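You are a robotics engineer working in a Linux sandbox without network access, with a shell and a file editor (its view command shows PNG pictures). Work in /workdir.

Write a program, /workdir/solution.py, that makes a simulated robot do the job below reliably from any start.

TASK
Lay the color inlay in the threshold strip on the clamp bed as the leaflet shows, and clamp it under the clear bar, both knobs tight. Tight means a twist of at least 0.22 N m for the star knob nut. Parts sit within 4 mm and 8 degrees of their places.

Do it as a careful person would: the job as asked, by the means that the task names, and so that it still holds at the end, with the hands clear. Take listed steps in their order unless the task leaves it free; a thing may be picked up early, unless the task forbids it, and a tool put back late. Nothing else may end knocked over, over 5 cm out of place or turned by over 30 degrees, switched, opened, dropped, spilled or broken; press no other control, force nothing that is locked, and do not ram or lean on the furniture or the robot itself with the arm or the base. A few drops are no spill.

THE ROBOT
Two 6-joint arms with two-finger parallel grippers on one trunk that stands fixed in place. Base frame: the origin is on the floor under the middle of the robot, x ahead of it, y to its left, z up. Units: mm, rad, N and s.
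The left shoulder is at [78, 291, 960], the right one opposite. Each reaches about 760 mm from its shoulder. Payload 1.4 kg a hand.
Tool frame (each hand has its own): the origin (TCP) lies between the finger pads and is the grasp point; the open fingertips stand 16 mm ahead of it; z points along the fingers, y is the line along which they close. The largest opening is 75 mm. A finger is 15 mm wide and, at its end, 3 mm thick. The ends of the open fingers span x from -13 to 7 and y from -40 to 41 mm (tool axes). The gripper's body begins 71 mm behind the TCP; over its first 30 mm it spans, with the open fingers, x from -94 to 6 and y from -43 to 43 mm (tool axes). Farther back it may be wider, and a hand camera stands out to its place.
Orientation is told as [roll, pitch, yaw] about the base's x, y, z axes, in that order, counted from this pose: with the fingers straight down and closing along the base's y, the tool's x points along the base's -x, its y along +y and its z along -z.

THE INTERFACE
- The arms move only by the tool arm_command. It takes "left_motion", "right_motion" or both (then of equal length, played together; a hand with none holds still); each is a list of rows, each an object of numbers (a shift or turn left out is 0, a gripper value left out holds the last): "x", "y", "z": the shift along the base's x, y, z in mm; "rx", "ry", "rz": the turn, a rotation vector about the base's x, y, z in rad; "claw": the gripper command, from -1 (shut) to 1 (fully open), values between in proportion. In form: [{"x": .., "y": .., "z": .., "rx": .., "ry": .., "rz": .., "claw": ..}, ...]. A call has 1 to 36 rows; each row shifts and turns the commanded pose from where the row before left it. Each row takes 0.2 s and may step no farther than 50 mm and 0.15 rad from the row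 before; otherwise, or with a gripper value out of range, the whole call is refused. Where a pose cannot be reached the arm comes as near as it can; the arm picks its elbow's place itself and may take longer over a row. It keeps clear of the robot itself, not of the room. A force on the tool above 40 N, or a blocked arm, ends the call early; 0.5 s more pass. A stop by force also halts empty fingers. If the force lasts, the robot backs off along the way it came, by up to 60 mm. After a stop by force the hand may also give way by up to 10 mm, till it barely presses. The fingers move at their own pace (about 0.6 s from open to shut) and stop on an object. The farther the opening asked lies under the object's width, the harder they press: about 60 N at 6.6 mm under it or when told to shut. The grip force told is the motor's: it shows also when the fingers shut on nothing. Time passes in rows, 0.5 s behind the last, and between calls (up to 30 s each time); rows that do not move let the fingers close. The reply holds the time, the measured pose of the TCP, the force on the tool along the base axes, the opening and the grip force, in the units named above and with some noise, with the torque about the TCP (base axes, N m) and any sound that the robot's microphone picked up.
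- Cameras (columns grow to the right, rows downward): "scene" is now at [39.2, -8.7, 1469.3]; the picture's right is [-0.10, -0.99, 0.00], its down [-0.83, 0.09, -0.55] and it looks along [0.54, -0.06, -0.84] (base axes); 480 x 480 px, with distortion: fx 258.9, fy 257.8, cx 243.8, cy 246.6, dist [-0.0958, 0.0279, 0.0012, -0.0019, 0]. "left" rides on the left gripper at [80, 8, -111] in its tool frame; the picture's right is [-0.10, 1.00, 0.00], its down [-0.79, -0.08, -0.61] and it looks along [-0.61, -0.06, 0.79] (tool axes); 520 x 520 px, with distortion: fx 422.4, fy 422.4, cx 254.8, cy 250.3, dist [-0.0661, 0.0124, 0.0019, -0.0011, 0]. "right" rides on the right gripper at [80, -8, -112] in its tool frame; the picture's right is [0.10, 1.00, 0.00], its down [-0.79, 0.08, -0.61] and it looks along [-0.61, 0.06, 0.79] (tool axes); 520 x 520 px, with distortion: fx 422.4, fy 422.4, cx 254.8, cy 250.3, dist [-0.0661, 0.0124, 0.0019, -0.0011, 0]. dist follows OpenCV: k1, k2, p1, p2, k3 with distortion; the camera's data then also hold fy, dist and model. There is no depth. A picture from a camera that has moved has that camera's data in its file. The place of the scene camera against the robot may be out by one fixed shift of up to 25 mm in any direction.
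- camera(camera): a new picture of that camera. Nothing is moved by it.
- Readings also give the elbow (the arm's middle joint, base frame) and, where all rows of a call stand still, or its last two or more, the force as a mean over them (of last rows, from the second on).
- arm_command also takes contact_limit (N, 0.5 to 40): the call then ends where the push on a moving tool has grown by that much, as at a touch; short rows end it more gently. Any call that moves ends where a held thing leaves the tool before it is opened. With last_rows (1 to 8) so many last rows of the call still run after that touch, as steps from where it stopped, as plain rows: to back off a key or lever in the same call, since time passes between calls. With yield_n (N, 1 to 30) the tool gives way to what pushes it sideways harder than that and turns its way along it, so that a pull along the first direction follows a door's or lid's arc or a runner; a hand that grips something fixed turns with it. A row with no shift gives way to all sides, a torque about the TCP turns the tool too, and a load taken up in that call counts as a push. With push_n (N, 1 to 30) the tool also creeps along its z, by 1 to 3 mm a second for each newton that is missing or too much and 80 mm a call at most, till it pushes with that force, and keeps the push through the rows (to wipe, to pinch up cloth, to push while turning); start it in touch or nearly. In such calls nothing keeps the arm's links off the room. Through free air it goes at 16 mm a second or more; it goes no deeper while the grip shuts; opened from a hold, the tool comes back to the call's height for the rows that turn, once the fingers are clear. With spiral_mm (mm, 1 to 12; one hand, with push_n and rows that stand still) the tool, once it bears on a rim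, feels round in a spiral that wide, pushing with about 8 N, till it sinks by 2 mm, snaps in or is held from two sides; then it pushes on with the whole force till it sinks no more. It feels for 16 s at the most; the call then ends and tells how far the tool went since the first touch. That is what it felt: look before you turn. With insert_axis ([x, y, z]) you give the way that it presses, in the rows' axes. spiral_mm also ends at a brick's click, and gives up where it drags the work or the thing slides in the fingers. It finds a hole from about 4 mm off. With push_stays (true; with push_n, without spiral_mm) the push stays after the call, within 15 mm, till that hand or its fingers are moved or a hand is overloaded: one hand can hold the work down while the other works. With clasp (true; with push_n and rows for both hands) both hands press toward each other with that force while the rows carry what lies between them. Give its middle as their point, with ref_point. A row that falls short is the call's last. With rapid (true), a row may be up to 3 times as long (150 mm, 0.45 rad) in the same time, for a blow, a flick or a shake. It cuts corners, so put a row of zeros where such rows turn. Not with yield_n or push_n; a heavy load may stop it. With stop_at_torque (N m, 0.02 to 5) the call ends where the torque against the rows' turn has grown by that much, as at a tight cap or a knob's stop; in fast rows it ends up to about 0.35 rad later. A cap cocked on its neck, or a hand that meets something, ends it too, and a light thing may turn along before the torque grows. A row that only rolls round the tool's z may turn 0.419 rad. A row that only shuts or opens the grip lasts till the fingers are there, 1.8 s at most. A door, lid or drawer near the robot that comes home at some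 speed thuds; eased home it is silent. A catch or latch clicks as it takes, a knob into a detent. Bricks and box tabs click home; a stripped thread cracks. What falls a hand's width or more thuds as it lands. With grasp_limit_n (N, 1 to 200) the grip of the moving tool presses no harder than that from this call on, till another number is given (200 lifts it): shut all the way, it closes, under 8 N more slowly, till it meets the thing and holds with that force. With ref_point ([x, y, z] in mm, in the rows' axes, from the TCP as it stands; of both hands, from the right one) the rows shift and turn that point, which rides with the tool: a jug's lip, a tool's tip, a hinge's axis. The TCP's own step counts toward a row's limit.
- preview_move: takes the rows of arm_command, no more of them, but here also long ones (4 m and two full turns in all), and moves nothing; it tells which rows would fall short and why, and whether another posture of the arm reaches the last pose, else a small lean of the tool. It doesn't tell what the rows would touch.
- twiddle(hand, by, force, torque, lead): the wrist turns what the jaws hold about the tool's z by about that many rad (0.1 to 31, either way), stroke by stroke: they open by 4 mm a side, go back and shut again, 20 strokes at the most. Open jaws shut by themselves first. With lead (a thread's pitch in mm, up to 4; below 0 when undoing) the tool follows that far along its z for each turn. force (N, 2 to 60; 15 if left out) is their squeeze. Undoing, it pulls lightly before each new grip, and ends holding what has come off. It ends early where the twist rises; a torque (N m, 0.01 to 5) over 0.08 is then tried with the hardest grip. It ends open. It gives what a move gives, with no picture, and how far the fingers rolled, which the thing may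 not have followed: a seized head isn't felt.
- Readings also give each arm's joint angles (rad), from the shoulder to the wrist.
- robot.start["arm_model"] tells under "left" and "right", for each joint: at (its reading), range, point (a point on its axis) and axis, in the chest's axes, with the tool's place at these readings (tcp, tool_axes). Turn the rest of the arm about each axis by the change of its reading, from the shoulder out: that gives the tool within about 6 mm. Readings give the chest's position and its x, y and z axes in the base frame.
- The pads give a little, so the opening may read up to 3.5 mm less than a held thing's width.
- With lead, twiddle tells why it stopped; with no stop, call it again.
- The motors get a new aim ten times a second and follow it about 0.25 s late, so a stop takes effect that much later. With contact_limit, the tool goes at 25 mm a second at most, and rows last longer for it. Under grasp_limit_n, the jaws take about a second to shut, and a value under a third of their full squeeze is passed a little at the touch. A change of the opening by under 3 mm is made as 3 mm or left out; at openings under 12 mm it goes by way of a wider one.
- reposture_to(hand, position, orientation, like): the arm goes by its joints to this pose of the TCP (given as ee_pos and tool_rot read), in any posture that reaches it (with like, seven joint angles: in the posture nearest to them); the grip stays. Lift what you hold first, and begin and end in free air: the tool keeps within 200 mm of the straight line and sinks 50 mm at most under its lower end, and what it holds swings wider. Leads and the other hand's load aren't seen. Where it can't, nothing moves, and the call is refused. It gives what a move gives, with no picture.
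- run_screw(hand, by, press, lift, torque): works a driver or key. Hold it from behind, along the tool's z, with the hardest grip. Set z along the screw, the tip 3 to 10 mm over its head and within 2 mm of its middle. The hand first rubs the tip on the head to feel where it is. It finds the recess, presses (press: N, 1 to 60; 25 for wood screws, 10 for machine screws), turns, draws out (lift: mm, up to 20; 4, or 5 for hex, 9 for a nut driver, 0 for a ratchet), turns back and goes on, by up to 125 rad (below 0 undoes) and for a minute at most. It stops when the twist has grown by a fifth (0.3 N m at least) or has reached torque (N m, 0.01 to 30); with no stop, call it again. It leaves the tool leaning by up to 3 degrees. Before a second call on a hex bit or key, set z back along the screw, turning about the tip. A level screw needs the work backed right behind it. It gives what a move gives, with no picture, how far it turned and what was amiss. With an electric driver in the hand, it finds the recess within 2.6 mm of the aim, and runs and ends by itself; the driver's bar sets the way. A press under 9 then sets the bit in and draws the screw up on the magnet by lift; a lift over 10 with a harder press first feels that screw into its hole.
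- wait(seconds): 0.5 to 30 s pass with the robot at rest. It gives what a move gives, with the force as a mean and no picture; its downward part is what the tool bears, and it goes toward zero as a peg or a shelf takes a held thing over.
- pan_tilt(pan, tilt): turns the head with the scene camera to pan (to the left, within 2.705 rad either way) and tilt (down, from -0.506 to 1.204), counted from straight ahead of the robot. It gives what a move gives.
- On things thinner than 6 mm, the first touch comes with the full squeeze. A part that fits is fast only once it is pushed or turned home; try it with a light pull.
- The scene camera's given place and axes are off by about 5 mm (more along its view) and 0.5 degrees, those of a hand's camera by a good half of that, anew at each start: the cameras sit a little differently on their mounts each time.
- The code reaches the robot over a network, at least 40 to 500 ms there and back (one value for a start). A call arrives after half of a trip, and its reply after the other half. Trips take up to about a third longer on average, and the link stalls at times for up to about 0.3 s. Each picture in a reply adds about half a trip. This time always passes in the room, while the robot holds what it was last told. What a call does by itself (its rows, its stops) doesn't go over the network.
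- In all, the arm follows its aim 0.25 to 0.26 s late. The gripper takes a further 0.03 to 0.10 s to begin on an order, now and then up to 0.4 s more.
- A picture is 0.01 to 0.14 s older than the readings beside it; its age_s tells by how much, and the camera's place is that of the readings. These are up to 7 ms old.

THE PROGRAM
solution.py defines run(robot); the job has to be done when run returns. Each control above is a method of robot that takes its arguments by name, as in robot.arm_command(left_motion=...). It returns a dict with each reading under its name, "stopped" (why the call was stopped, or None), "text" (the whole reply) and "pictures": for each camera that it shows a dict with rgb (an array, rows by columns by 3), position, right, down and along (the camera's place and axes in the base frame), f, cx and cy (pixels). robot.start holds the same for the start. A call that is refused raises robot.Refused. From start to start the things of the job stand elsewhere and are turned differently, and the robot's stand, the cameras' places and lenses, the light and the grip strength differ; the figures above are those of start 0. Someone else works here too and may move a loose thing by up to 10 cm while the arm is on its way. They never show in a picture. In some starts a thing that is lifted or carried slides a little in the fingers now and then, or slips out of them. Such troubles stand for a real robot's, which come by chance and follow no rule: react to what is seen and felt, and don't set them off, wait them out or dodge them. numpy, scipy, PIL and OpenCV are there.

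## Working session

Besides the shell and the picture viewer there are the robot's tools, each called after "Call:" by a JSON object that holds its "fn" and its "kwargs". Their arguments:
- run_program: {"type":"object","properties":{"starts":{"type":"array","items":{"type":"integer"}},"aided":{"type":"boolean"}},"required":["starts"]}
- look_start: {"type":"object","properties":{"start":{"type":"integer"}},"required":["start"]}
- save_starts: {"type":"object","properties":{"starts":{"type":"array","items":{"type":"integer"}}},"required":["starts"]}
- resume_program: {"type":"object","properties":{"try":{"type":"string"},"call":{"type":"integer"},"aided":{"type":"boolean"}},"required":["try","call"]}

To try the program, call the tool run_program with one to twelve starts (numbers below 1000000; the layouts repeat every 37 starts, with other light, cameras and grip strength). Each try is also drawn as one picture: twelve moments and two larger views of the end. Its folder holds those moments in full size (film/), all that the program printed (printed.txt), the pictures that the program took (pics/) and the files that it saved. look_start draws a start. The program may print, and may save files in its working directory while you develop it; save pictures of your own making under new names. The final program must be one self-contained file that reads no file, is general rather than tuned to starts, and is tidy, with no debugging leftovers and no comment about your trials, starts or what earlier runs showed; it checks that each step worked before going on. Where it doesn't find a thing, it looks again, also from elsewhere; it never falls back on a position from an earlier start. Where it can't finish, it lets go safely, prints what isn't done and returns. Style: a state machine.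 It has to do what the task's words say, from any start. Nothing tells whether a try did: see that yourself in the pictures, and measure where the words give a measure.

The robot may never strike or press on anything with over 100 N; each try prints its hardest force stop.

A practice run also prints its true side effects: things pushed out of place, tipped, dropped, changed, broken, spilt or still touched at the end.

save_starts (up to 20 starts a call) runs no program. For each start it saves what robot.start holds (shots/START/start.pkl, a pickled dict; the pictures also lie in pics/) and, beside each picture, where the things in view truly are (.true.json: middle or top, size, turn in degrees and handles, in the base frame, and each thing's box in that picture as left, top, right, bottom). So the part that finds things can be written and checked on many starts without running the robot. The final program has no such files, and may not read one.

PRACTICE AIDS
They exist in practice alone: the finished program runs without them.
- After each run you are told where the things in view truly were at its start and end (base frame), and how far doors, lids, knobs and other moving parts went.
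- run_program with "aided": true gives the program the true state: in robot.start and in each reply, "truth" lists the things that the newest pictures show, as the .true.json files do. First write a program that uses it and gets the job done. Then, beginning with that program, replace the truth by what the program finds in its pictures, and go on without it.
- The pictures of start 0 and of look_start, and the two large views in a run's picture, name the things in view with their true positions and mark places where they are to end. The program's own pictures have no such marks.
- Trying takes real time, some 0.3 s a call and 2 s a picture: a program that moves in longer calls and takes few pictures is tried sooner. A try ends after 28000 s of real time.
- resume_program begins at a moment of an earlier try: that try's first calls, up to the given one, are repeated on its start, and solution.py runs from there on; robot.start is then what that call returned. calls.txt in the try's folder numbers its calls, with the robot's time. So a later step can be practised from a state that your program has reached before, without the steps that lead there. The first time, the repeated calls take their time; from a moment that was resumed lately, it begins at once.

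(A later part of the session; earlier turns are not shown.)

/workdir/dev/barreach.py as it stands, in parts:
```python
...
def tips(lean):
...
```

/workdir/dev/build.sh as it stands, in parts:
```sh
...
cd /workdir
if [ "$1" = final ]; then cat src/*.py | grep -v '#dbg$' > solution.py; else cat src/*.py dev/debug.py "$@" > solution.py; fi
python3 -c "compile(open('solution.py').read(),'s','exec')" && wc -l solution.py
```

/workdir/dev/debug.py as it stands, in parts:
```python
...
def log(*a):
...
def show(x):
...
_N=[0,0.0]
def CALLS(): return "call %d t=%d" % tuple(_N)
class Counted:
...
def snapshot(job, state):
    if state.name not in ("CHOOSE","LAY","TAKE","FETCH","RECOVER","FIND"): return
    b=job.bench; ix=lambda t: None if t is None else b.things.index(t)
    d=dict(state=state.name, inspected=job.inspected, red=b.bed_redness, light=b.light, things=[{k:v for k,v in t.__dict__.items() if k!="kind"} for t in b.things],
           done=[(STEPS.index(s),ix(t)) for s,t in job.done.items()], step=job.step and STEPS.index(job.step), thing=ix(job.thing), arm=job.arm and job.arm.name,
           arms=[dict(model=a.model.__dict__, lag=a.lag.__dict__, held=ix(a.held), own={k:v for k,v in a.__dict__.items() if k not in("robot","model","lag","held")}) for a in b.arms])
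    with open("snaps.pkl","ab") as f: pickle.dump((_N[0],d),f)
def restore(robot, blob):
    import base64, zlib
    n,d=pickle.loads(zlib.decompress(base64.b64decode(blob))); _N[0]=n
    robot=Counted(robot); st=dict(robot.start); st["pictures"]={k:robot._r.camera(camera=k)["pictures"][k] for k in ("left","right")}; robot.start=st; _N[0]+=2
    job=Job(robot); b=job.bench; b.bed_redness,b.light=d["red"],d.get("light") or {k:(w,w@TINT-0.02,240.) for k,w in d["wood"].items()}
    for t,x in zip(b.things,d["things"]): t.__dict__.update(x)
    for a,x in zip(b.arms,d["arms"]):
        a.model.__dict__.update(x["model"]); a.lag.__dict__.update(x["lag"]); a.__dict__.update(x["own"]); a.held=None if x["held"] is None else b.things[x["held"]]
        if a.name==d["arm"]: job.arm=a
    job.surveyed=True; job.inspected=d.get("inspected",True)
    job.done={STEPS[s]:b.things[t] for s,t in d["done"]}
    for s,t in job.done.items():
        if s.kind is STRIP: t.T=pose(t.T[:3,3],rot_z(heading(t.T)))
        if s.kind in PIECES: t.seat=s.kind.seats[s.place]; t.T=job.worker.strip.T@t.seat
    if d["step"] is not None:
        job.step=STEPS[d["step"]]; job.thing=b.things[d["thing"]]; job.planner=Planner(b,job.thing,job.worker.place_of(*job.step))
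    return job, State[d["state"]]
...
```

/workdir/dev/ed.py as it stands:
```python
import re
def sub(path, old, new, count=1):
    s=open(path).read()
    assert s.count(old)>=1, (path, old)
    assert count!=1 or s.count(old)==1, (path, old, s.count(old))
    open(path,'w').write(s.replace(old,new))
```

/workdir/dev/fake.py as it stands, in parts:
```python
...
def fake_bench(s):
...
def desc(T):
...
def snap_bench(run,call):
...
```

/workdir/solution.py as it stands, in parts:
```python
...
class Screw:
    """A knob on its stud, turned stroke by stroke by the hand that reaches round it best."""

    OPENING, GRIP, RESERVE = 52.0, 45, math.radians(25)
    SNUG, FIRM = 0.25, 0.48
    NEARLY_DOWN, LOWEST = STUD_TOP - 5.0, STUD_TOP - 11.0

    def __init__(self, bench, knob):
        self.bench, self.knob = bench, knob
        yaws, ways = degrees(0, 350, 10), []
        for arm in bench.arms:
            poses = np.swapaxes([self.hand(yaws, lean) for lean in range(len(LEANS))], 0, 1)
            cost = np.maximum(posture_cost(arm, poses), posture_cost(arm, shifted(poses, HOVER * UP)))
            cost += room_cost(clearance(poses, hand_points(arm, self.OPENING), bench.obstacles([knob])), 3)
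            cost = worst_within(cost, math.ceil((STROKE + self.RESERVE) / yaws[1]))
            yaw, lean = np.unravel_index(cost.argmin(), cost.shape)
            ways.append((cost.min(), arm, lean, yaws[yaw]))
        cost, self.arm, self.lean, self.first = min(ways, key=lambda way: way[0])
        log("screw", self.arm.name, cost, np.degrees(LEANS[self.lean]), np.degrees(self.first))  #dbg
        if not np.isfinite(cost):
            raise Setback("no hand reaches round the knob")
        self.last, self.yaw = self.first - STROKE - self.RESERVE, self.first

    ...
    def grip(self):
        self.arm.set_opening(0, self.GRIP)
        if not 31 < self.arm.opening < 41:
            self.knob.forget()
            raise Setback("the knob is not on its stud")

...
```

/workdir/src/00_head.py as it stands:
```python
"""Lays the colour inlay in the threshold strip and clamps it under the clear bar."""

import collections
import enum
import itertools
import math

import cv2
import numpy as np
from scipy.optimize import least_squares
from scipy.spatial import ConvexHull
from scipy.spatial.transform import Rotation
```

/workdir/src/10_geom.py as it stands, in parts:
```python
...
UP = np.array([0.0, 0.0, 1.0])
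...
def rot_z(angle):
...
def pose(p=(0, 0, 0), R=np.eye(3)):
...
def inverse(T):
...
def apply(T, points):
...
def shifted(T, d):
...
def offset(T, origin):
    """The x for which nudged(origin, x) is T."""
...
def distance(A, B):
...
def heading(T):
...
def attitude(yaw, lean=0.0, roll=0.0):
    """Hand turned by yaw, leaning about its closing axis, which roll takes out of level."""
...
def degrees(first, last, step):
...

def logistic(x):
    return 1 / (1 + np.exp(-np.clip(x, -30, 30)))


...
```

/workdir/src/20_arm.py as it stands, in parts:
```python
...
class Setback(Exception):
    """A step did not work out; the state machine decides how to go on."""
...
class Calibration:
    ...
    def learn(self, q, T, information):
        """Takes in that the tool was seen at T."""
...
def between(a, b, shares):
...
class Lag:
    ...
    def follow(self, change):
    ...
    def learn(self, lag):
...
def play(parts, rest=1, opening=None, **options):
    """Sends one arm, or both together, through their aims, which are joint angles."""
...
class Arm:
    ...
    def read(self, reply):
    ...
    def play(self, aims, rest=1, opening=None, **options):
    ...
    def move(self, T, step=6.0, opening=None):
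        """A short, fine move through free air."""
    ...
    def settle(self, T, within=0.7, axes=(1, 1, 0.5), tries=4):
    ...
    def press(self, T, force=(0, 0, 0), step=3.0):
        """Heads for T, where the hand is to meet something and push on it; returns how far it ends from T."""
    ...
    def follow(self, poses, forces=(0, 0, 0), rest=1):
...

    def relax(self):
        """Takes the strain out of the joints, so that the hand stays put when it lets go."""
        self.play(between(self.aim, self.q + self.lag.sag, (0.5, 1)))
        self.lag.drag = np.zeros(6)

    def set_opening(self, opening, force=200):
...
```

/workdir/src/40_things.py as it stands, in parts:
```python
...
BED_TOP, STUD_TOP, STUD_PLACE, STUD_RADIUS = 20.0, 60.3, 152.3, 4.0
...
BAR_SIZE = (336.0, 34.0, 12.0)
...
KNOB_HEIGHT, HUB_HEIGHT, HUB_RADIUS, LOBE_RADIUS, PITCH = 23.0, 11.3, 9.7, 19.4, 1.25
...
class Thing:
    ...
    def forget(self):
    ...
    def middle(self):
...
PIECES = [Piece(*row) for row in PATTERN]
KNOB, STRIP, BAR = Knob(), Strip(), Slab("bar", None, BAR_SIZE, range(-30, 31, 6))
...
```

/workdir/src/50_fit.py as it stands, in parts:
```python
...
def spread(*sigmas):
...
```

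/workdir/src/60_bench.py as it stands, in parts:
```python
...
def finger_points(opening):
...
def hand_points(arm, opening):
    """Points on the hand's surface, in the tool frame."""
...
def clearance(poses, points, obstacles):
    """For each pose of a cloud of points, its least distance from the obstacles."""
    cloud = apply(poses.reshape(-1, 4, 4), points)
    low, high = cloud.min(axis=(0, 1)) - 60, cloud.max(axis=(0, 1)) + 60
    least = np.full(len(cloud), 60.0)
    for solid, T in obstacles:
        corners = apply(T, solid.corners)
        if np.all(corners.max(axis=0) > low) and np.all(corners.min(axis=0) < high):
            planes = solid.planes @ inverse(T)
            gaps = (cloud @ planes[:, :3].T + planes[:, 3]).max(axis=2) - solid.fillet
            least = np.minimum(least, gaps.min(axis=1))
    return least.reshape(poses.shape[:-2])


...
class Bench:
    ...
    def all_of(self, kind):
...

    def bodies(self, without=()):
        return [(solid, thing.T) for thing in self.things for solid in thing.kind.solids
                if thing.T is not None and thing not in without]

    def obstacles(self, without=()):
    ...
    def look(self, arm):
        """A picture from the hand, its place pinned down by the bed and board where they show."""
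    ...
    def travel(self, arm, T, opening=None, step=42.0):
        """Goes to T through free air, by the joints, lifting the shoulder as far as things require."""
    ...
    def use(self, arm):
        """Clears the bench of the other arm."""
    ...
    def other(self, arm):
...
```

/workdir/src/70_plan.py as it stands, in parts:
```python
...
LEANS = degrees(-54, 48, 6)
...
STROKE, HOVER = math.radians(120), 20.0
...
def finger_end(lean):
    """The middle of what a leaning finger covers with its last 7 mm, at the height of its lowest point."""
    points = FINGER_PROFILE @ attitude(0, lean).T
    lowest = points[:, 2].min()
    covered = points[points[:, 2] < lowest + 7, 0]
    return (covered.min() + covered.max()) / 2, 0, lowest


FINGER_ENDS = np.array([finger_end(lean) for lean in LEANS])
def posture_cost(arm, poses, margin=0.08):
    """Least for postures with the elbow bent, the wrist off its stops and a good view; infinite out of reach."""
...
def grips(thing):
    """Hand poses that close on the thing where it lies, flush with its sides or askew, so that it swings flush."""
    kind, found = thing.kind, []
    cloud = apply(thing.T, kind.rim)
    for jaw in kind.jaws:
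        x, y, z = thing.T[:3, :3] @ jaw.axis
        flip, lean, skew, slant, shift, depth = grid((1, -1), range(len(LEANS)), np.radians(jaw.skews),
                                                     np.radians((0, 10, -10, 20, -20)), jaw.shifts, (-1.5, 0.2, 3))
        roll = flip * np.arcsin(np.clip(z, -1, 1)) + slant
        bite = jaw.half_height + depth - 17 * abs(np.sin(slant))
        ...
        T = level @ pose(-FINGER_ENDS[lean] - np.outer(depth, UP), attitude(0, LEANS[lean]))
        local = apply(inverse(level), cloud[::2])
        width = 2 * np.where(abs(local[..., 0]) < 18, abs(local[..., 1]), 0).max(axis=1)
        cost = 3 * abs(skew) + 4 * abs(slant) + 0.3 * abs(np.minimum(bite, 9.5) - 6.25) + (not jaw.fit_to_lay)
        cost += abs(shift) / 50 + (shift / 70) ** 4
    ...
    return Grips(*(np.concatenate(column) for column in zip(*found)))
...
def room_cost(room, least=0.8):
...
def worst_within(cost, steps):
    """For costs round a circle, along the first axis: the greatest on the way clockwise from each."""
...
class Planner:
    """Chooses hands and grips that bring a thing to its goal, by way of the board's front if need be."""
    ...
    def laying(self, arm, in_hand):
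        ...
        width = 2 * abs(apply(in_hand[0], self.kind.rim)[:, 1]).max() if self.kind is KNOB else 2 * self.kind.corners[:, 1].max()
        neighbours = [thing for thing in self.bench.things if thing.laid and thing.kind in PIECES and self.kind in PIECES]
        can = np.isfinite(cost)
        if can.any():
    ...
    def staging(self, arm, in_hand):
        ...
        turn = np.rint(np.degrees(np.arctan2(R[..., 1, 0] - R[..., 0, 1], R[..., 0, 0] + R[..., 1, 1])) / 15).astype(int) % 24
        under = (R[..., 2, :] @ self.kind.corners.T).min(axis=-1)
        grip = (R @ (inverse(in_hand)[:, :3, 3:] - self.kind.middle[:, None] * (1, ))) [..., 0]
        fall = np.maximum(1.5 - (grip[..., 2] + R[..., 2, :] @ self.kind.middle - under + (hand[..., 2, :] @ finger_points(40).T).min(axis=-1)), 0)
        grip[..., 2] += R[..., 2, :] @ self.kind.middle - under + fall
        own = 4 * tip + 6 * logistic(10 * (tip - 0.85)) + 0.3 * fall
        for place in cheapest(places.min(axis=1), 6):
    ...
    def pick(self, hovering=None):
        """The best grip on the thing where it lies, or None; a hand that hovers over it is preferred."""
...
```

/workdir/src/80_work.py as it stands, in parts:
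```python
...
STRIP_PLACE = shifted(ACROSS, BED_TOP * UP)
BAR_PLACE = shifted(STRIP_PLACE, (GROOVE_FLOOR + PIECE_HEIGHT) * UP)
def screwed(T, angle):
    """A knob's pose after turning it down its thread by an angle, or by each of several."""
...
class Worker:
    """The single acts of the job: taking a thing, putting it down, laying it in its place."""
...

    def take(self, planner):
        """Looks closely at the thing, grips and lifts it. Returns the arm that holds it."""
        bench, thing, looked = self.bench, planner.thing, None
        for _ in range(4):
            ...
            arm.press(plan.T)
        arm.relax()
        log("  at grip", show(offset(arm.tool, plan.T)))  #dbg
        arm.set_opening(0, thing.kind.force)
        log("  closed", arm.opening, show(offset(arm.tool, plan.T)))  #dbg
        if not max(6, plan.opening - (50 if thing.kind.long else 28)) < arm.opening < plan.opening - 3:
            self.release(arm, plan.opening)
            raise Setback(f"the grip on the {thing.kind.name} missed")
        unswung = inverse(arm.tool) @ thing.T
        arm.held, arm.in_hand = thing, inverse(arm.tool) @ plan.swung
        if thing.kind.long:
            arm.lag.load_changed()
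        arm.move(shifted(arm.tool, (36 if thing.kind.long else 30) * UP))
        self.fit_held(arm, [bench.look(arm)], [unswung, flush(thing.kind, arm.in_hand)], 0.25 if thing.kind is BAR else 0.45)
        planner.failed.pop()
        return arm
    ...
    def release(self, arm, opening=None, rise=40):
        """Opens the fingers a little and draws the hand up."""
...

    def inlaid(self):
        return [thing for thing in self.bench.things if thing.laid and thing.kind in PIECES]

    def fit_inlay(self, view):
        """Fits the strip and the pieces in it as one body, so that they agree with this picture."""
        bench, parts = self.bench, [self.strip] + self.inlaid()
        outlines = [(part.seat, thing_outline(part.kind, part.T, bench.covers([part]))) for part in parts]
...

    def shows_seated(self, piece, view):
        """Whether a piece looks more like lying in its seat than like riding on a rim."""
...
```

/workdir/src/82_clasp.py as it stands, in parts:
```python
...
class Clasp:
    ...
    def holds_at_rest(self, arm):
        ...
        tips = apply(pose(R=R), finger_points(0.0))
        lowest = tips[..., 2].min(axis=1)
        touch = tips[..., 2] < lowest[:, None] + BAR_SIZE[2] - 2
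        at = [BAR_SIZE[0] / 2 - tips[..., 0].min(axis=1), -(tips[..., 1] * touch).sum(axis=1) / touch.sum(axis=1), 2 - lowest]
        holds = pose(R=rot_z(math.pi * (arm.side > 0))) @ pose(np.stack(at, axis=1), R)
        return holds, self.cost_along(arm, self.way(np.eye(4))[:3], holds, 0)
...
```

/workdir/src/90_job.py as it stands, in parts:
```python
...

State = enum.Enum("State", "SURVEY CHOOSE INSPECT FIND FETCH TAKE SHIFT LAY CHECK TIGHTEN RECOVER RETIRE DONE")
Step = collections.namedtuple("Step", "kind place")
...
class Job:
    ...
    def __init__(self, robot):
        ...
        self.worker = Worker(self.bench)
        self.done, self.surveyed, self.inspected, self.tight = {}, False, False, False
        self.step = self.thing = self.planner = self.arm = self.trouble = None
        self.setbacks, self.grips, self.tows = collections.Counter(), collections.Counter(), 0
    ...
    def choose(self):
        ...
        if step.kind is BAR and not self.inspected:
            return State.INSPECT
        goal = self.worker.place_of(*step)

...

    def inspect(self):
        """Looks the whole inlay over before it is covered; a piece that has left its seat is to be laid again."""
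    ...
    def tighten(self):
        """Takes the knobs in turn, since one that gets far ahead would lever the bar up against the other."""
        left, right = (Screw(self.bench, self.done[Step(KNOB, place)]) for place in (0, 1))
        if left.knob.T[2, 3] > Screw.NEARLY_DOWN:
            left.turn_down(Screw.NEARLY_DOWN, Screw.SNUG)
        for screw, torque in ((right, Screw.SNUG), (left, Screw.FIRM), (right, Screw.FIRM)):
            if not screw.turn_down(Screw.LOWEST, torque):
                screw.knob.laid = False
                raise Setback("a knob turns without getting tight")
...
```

```bash
cd /workdir && mkdir -p bak/03 && cp src/*.py bak/03/ && cat > src/85_screw.py <<'EOF'


class Screw:
    """A knob on its stud, turned stroke by stroke by the hand that reaches round it best."""

    OPENING, GRIP, SWING = 52.0, 45, STROKE / 2 + math.radians(10)
    SNUG, FIRM = 0.22, 0.5
    NEARLY_DOWN, ALL_BUT_DOWN, LOWEST = STUD_TOP - 4.8, STUD_TOP - 6.0, STUD_TOP - 11.0

    def __init__(self, bench, knob):
        self.bench, self.knob = bench, knob
        yaws, ways = degrees(0, 350, 10), []
        for arm in bench.arms:
            poses = np.swapaxes([self.hand(yaws, lean) for lean in range(len(LEANS))], 0, 1)
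            cost = np.maximum(posture_cost(arm, poses), posture_cost(arm, shifted(poses, HOVER * UP)))
            cost += room_cost(clearance(poses, hand_points(arm, self.OPENING), bench.obstacles([knob])), 3)
            cost = worst_within(cost, round(2 * self.SWING / yaws[1]))
            yaw, lean = np.unravel_index(cost.argmin(), cost.shape)
            ways.append((cost.min(), arm, lean, yaws[yaw] - self.SWING))
        cost, self.arm, self.lean, self.middle = min(ways, key=lambda way: way[0])
        log("screw", self.arm.name, cost, np.degrees(LEANS[self.lean]), np.degrees(self.middle))  #dbg
        if not np.isfinite(cost):
            raise Setback("no hand reaches round the knob")
        self.yaw = self.middle

    @property
    def level(self):
        return self.knob.T[2, 3]

    def hand(self, yaw, lean=None):
        lean = self.lean if lean is None else lean
        return pose(self.knob.T[:3, 3] + HUB_HEIGHT * UP, rot_z(yaw)) @ pose(-FINGER_ENDS[lean], attitude(0, LEANS[lean]))

    def flat(self, sense):
        """The yaw at which the pads lie on the star's flats with most room to turn, clockwise for a sense of 1."""
        first = self.middle + sense * self.SWING
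        return first - sense * (sense * (first - heading(self.knob.T)) % KNOB.period)

    def swing_to(self, yaw, force=(0, 0, 0)):
        self.arm.follow(self.hand(np.linspace(self.yaw, yaw, 2 + int(abs(yaw - self.yaw) / 0.125))), force, 2)
        self.yaw = yaw

    def grip(self):
        self.arm.set_opening(0, self.GRIP)
        if not 31 < self.arm.opening < 41:
            self.knob.forget()
            raise Setback("the knob is not on its stud")

    def twist(self, angle):
        """Turns the knob clockwise by up to the angle, with a new grip if need be. Returns how far."""
        arm, sense = self.arm, np.sign(angle)
        if sense * (self.yaw - self.middle) < 0.1 - self.SWING:
            arm.relax(self.OPENING)
            self.swing_to(self.flat(sense))
            arm.lag.learn(arm.aim - arm.q)
            if distance(arm.tool, self.hand(self.yaw))[0] > 2.5:
                arm.move(self.hand(self.yaw))
            self.grip()
        angle = sense * min(abs(angle), sense * (self.yaw - self.middle) + self.SWING)
        self.swing_to(self.yaw - angle, -0.5 * UP)
        self.knob.T = screwed(self.knob.T, angle)
        log("  twist", self.level, np.degrees(self.yaw), show(offset(arm.tool, self.hand(self.yaw))), arm.moment[2], arm.opening)  #dbg
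        return angle

    def turn_down(self, level, torque, back=0.0):
        """Turns the knob till it is down to the level or has borne the torque twice running, and then back by an angle.

        Returns whether it has borne the torque.
        """
        bench, arm, self.yaw = self.bench, self.arm, self.flat(1)
        bench.use(arm)
        bench.travel(arm, shifted(self.hand(self.yaw), HOVER * UP), self.OPENING)
        bench.look(arm)
        arm.settle(shifted(self.hand(self.yaw), 14 * UP), 1.5)
        arm.move(self.hand(self.yaw))
        self.grip()
        borne, step = 0, 8
        while borne < 2 and self.level > level:
            self.twist(math.radians(step))
            borne = borne + 1 if arm.moment[2] > torque else 0
            step = 5 if borne else 12 if arm.moment[2] > 0.14 else 140 if self.level > self.ALL_BUT_DOWN else 30
        while back > 0.01:
            back += self.twist(-back)
        arm.relax(self.OPENING)
        arm.move(shifted(self.hand(self.yaw), 2 * HOVER * UP))
        return borne == 2
EOF
cat > /tmp/e.py <<'EOF'
exec(open('dev/ed.py').read())
sub('src/20_arm.py','''    def relax(self):
        """Takes the strain out of the joints, so that the hand stays put when it lets go."""
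        self.play(between(self.aim, self.q + self.lag.sag, (0.5, 1)))
        self.lag.drag = np.zeros(6)
''','''    def relax(self, opening=None):
        """Takes the strain out of the joints, so that the hand stays put when it then lets go."""
        self.play(between(self.aim, self.q + self.lag.sag, (0.5, 1)))
        self.lag.drag = np.zeros(6)
        if opening is not None:
            self.play([], opening=opening, grasp_limit_n=200)
''')
sub('src/80_work.py','''    def take(self, planner):
        """Looks closely at the thing, grips and lifts it. Returns the arm that holds it."""
''','''    def grasp(self, planner):
        """Looks closely at the thing and closes a hand on it. Returns the plan that was followed."""
''')
sub('src/80_work.py','''        arm.relax()
        log("  at grip"''','''        arm.relax()
        if offset(arm.tool, plan.T)[2] > 2:
            arm.press(shifted(plan.T, -UP))
        log("  at grip"''')
sub('src/80_work.py','''            raise Setback(f"the grip on the {thing.kind.name} missed")
        unswung = inverse(arm.tool) @ thing.T
''','''            raise Setback(f"the grip on the {thing.kind.name} missed")
        return plan

    def take(self, planner):
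        """Grips and lifts the thing. Returns the arm that holds it."""
        bench, thing, plan = self.bench, planner.thing, self.grasp(planner)
        arm, unswung = plan.arm, inverse(plan.arm.tool) @ thing.T
''')
sub('src/80_work.py','''    def shows_seated(self, piece, view):''','''    def slide_inward(self, piece, slide):
        """Slides a laid piece a little way toward the middle of the groove."""
        arm, way = self.grasp(Planner(self.bench, piece, piece.T)).arm, -np.sign(piece.seat[0, 3]) * np.eye(3)[0]
        inward, start = self.strip.T[:3, :3] @ way, arm.tool
        for force in (0.0, 0.3, 0.6, 1.0):
            short = -arm.press(shifted(start, slide * inward), force * inward + 0.2 * UP)[:3] @ inward
            if short < 0.7:
                break
        piece.seat = shifted(piece.seat, (slide - short) * way)
        piece.T = self.strip.T @ piece.seat
        self.release(arm)

    def shows_seated(self, piece, view):''')
sub('src/90_job.py','''SURVEY CHOOSE INSPECT FIND''','''SURVEY CHOOSE SPREAD INSPECT FIND''')
sub('src/90_job.py','''        self.done, self.surveyed, self.inspected, self.tight = {}, False, False, False
''','''        self.done, self.surveyed, self.crowded, self.inspected, self.tight = {}, False, True, False, False
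''')
sub('src/90_job.py','''            return State.INSPECT
        goal''','''            return State.SPREAD if self.crowded else State.INSPECT
        goal''')
sub('src/90_job.py','''    def inspect(self):''','''    def spread(self):
        """The last piece but one was pushed outward to make room for the last; it is moved back toward its place."""
        self.crowded = False
        self.worker.slide_inward(self.done[Step(PIECES[-1], 0)], 2.0)
        return State.INSPECT

    def inspect(self):''')
sub('src/90_job.py','''        """Takes the knobs in turn, since one that gets far ahead would lever the bar up against the other."""
        left, right = (Screw(self.bench, self.done[Step(KNOB, place)]) for place in (0, 1))
        if left.knob.T[2, 3] > Screw.NEARLY_DOWN:
            left.turn_down(Screw.NEARLY_DOWN, Screw.SNUG)
        for screw, torque in ((right, Screw.SNUG), (left, Screw.FIRM), (right, Screw.FIRM)):
            if not screw.turn_down(Screw.LOWEST, torque):
''','''        """Takes the knobs in turn. The first to bear levers the bar up against the other, so it is eased again."""
        left, right = (Screw(self.bench, self.done[Step(KNOB, place)]) for place in (0, 1))
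        if left.level > Screw.NEARLY_DOWN:
            left.turn_down(Screw.NEARLY_DOWN, Screw.SNUG)
        for screw, torque, back in ((right, Screw.SNUG, STROKE), (left, Screw.FIRM, 0), (right, Screw.FIRM, 0),
                                    (left, Screw.FIRM, 0)):
            if not screw.turn_down(Screw.LOWEST, torque, back):
''')
sub('dev/debug.py','inspected=job.inspected,','inspected=job.inspected, crowded=job.crowded,')
sub('dev/debug.py','job.surveyed=True;','job.surveyed=True; job.crowded=d.get("crowded",True);')
sub('dev/debug.py','("CHOOSE","LAY","TAKE","FETCH","RECOVER","FIND")','("CHOOSE","LAY","TAKE","FETCH","RECOVER","FIND","TIGHTEN")')
sub('dev/debug.py','''    log(*[''' if False else '''def CALLS(): return "call %d t=%d" % tuple(_N)''','''import resource
def CALLS(): return "call %d t=%d" % tuple(_N) + " cpu=%d rss=%d" % (_time.process_time(), resource.getrusage(resource.RUSAGE_SELF).ru_maxrss/1024)''')
EOF
python3 /tmp/e.py && dev/build.sh
cat > /tmp/t3.py <<'EOF'
exec(open('/workdir/dev/fake.py').read())
import resource
rss=lambda: resource.getrusage(resource.RUSAGE_SELF).ru_maxrss/1024
print('base',rss())
b=snap_bench('034_start11',462); w=Worker(b)
for k in PIECES:
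    for t in b.all_of(k): print(k.name,t.middle, t.seat[:3,3])
p=[t for t in b.all_of(PIECES[-1]) if t.middle[1]>0][0]
t0=time.time(); pl=Planner(b,p,p.T).pick(); print(pl.cost,pl.arm.name,desc(pl.T),pl.T[:3,3],pl.opening,time.time()-t0,rss())
for s in (0,6,10):
    b=fake_bench(s)
    for t in b.things:
        t0=time.time(); g=STRIP_PLACE if t.kind is STRIP else BAR_PLACE if t.kind is BAR else pose((0,STUD_PLACE,STUD_TOP)) if t.kind is KNOB else STRIP_PLACE@t.kind.seats[0]
        pl=Planner(b,t,g).pick(); print(s,t.kind.name,pl and round(pl.cost,1),round(time.time()-t0,1),round(rss()))
EOF
python3 /tmp/t3.py
```

```text
2644 solution.py
base 165.07421875
black piece [ -0.8 105.3  35.1] [-106.    0.    9.]
black piece [  -0.5 -106.6   35.1] [106.  -0.   9.]
pink piece [ -0.5 -86.   35.1] [85.3 -0.   9. ]
pink piece [-0.7 84.6 35.1] [-85.3   0.    9. ]
green piece [-0.7 61.  35.1] [-61.7   0.    9. ]
green piece [ -0.5 -62.4  35.1] [61.7 -0.   9. ]
brown piece [-0.7 37.4 35.1] [-38.1   0.    9. ]
brown piece [ -0.6 -38.8  35.1] [38.1 -0.   9. ]
blue piece [-0.6 13.8 35.1] [-14.5   0.    9. ]
blue piece [ -0.6 -15.2  35.1] [14.5 -0.   9. ]
2.2355714467725756 left y90 l18 r0 [-0.6 15.7 53. ] 41.60000000000001 0.7248220443725586 182.703125
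0 strip 1.2 1.1 309
0 black piece 4.0 1.4 436
0 pink piece 7.0 1.3 436
0 green piece 5.7 1.6 444
0 brown piece 7.6 1.2 444
0 blue piece 4.2 1.5 444
0 black piece 4.3 1.6 444
0 pink piece 4.7 1.6 463
0 green piece 5.3 2.2 463
0 brown piece 5.6 1.3 463
0 blue piece 5.0 1.6 463
0 bar None 2.0 764
0 knob 8.1 2.3 764
0 knob 11.2 1.6 764
6 strip 2.1 0.9 764
6 black piece 15.8 1.4 764
6 pink piece 0.8 0.4 764
6 green piece 10.8 0.9 764
6 brown piece 8.3 1.1 764
6 blue piece 3.7 0.3 764
6 black piece 7.3 1.2 764
6 pink piece 4.4 1.0 764
6 green piece 1.0 0.4 764
6 brown piece 5.7 1.8 764
6 blue piece 9.0 1.0 764
6 bar 15.4 2.7 795
6 knob 2.9 0.3 795
6 knob 6.2 1.1 795
10 strip 2.3 1.0 795
10 black piece 1.0 0.4 795
10 pink piece 1.6 0.4 795
10 green piece 6.7 2.3 795
10 brown piece 10.2 1.1 795
10 blue piece 1.5 0.4 795
10 black piece 7.5 1.1 795
10 pink piece 1.1 0.4 795
10 green piece 6.1 1.2 795
10 brown piece 10.4 1.1 795Traceback (most recent call last):
  File "/tmp/t3.py", line 14, in <module>
    pl=Planner(b,t,g).pick(); print(s,t.kind.name,pl and round(pl.cost,1),round(time.time()-t0,1),round(rss()))
  File "/workdir/src/70_plan.py", line 170, in pick
    options, plans, candidates = grips(self.thing), [], []
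                                 ~~~~~^^^^^^^^^^^^
  File "/workdir/src/70_plan.py", line 43, in grips
    cloud = apply(thing.T, kind.rim)
  File "/workdir/src/10_geom.py", line 62, in apply
    moved = np.asarray(points, float) @ np.swapaxes(T[..., :3, :3], -1, -2)
                                                    ~^^^^^^^^^^^^^
TypeError: 'NoneType' object is not subscriptable
```

```bash
cd /workdir && cat > /tmp/e.py <<'EOF'
exec(open('dev/ed.py').read())
sub('src/10_geom.py','''def logistic(x):''','''def in_batches(function, poses, size):
    """One number for each pose, worked out for so many poses at a time."""
    flat = poses.reshape(-1, 4, 4)
    return np.concatenate([function(some) for some in np.array_split(flat, 1 + len(flat) // size)]).reshape(poses.shape[:-2])


def logistic(x):''')
sub('src/60_bench.py','''    cloud = apply(poses.reshape(-1, 4, 4), points)
    low, high = cloud.min(axis=(0, 1)) - 60, cloud.max(axis=(0, 1)) + 60
    least = np.full(len(cloud), 60.0)
    for solid, T in obstacles:
        corners = apply(T, solid.corners)
        if np.all(corners.max(axis=0) > low) and np.all(corners.min(axis=0) < high):
            planes = solid.planes @ inverse(T)
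            gaps = (cloud @ planes[:, :3].T + planes[:, 3]).max(axis=2) - solid.fillet
            least = np.minimum(least, gaps.min(axis=1))
    return least.reshape(poses.shape[:-2])
''','''    placed = [(apply(T, solid.corners), solid.planes @ inverse(T), solid.fillet) for solid, T in obstacles]

    def least_gaps(some):
        cloud, least = apply(some, points), np.full(len(some), 60.0)
        low, high = cloud.min(axis=(0, 1)) - 60, cloud.max(axis=(0, 1)) + 60
        for corners, planes, fillet in placed:
            if np.all(corners.max(axis=0) > low) and np.all(corners.min(axis=0) < high):
                gaps = (planes[:, :3] @ cloud.reshape(-1, 3).T + planes[:, 3:]).max(axis=0) - fillet
                least = np.minimum(least, gaps.reshape(len(some), -1).min(axis=1))
        return least

    return in_batches(least_gaps, poses, 2 + 30000 // len(points))
''')
sub('src/70_plan.py','''    cloud = apply(thing.T, kind.rim)
    for jaw''','''    cloud = apply(thing.T, kind.rim[::2])

    def widths(levels):
        local = apply(inverse(levels), cloud)
        return 2 * np.where(abs(local[..., 0]) < 18, abs(local[..., 1]), 0).max(axis=1)

    for jaw''')
sub('src/70_plan.py','''        local = apply(inverse(level), cloud[::2])
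        width = 2 * np.where(abs(local[..., 0]) < 18, abs(local[..., 1]), 0).max(axis=1)
''','''        width = in_batches(widths, level, 500)
''')
sub('src/70_plan.py','''        neighbours = [thing for thing in self.bench.things if thing.laid and thing.kind in PIECES and self.kind in PIECES]
''','''        neighbours = [thing for thing in self.bench.inlaid() if thing is not self.thing and self.kind in PIECES]
''')
sub('src/80_work.py','''    def inlaid(self):
        return [thing for thing in self.bench.things if thing.laid and thing.kind in PIECES]

''','')
sub('src/80_work.py','self.inlaid()','bench.inlaid()',2)
sub('src/60_bench.py','''    def bodies(self, without=()):''','''    def inlaid(self):
        return [thing for thing in self.things if thing.laid and thing.kind in PIECES]

    def bodies(self, without=()):''')
EOF
python3 /tmp/e.py && grep -n "inlaid()" src/*.py && sed -i 's/for t in b.things:$/for t in [t for t in b.things if t.T is not None]:/' /tmp/t3.py && python3 /tmp/t3.py | tail -44
```

```text
src/70_plan.py:106:        neighbours = [thing for thing in self.bench.inlaid() if thing is not self.thing and self.kind in PIECES]
src/80_work.py:242:        bench, parts = self.bench, [self.strip] + bench.inlaid()
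src/80_work.py:269:        ends = [(solid, self.strip.T) for solid in STRIP.solids[3:]] + [(p.kind.solids[0], p.T) for p in bench.inlaid()]
blue piece [-0.6 13.8 35.1] [-14.5   0.    9. ]
blue piece [ -0.6 -15.2  35.1] [14.5 -0.   9. ]
0.23557144677257558 left y90 l18 r0 [-0.6 15.7 53. ] 41.60000000000001 0.2352275848388672 174.7109375
0 strip 1.2 0.7 192
0 black piece 4.0 0.9 417
0 pink piece 7.0 0.7 417
0 green piece 5.7 0.8 432
0 brown piece 7.6 0.8 432
0 blue piece 4.2 0.8 435
0 black piece 4.3 0.7 435
0 pink piece 4.7 0.9 457
0 green piece 5.3 1.0 457
0 brown piece 5.6 0.9 457
0 blue piece 5.0 0.7 457
0 bar None 1.8 457
0 knob 8.1 1.4 457
0 knob 11.2 0.9 457
6 strip 2.1 0.7 457
6 black piece 15.8 0.9 463
6 pink piece 0.8 0.2 463
6 green piece 10.8 0.6 463
6 brown piece 8.3 0.7 463
6 blue piece 3.7 0.2 463
6 black piece 7.3 0.8 466
6 pink piece 4.4 0.7 466
6 green piece 1.0 0.2 466
6 brown piece 5.7 1.0 466
6 blue piece 9.0 0.8 466
6 bar 15.4 2.4 466
6 knob 2.9 0.1 466
6 knob 6.2 0.9 466
10 strip 2.3 0.7 466
10 black piece 1.0 0.2 466
10 pink piece 1.6 0.2 466
10 green piece 6.7 1.2 468
10 brown piece 10.2 0.8 468
10 blue piece 1.5 0.2 468
10 black piece 7.5 0.6 468
10 pink piece 1.1 0.2 468
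10 green piece 6.1 0.6 468
10 brown piece 10.4 0.6 468
10 bar None 1.6 468
10 knob 3.1 0.2 468
10 knob 9.4 0.8 468
```

```bash
cd /workdir && cat > /tmp/e.py <<'EOF'
exec(open('dev/ed.py').read())
sub('src/70_plan.py','''        under = (R[..., 2, :] @ self.kind.corners.T).min(axis=-1)
        grip = (R @ (inverse(in_hand)[:, :3, 3:] - self.kind.middle[:, None] * (1, ))) [..., 0]
        fall = np.maximum(1.5 - (grip[..., 2] + R[..., 2, :] @ self.kind.middle - under + (hand[..., 2, :] @ finger_points(40).T).min(axis=-1)), 0)
        grip[..., 2] += R[..., 2, :] @ self.kind.middle - under + fall
''','''        grip = (R @ (inverse(in_hand)[:, :3, 3] - self.kind.middle)[..., None])[..., 0]
        grip[..., 2] -= lowest(R, self.kind.corners - self.kind.middle)
        fall = np.maximum(1.5 - grip[..., 2] - lowest(hand, finger_points(40)), 0)
        grip[..., 2] += fall
''')
sub('src/10_geom.py','''def logistic(x):''','''def lowest(R, points):
    """The height of the lowest of the points, turned by each of many rotations."""
    return functools.reduce(np.minimum, (R[..., 2, :] @ point for point in points[ConvexHull(points).vertices]))


def logistic(x):''')
sub('src/00_head.py','import itertools','import functools\nimport itertools')
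sub('src/70_plan.py','''    lowest = points[:, 2].min()
    covered = points[points[:, 2] < lowest + 7, 0]
    return (covered.min() + covered.max()) / 2, 0, lowest
''','''    bottom = points[:, 2].min()
    covered = points[points[:, 2] < bottom + 7, 0]
    return (covered.min() + covered.max()) / 2, 0, bottom
''')
sub('src/82_clasp.py','''        lowest = tips[..., 2].min(axis=1)
        touch = tips[..., 2] < lowest[:, None] + BAR_SIZE[2] - 2
        at = [BAR_SIZE[0] / 2 - tips[..., 0].min(axis=1), -(tips[..., 1] * touch).sum(axis=1) / touch.sum(axis=1), 2 - lowest]
''','''        bottom = tips[..., 2].min(axis=1)
        touch = tips[..., 2] < bottom[:, None] + BAR_SIZE[2] - 2
        at = [BAR_SIZE[0] / 2 - tips[..., 0].min(axis=1), -(tips[..., 1] * touch).sum(axis=1) / touch.sum(axis=1), 2 - bottom]
''')
EOF
python3 /tmp/e.py && grep -n "lowest" src/*.py && python3 /tmp/t3.py | tail -44 | awk 'NR%3==0' && dev/build.sh; grep -n "THREADS\|setNumThreads" src/*.py dev/debug.py; env | grep -i thread
```

```text
src/10_geom.py:114:def lowest(R, points):
src/10_geom.py:115:    """The height of the lowest of the points, turned by each of many rotations."""
src/70_plan.py:21:    """The middle of what a leaning finger covers with its last 7 mm, at the height of its lowest point."""
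src/70_plan.py:147:        grip[..., 2] -= lowest(R, self.kind.corners - self.kind.middle)
src/70_plan.py:148:        fall = np.maximum(1.5 - grip[..., 2] - lowest(hand, finger_points(40)), 0)
0.23557144677257558 left y90 l18 r0 [-0.6 15.7 53. ] 41.60000000000001 0.21456551551818848 174.55078125
0 pink piece 7.0 0.6 214
0 blue piece 4.2 0.7 215
0 green piece 5.3 1.0 218
0 bar None 1.6 246
6 strip 2.1 0.6 246
6 green piece 10.8 0.5 246
6 black piece 7.3 0.7 246
6 brown piece 5.7 0.8 246
6 knob 2.9 0.1 248
10 black piece 1.0 0.2 248
10 brown piece 10.2 0.5 248
10 pink piece 1.1 0.1 248
10 bar None 1.6 251
2662 solution.py
```

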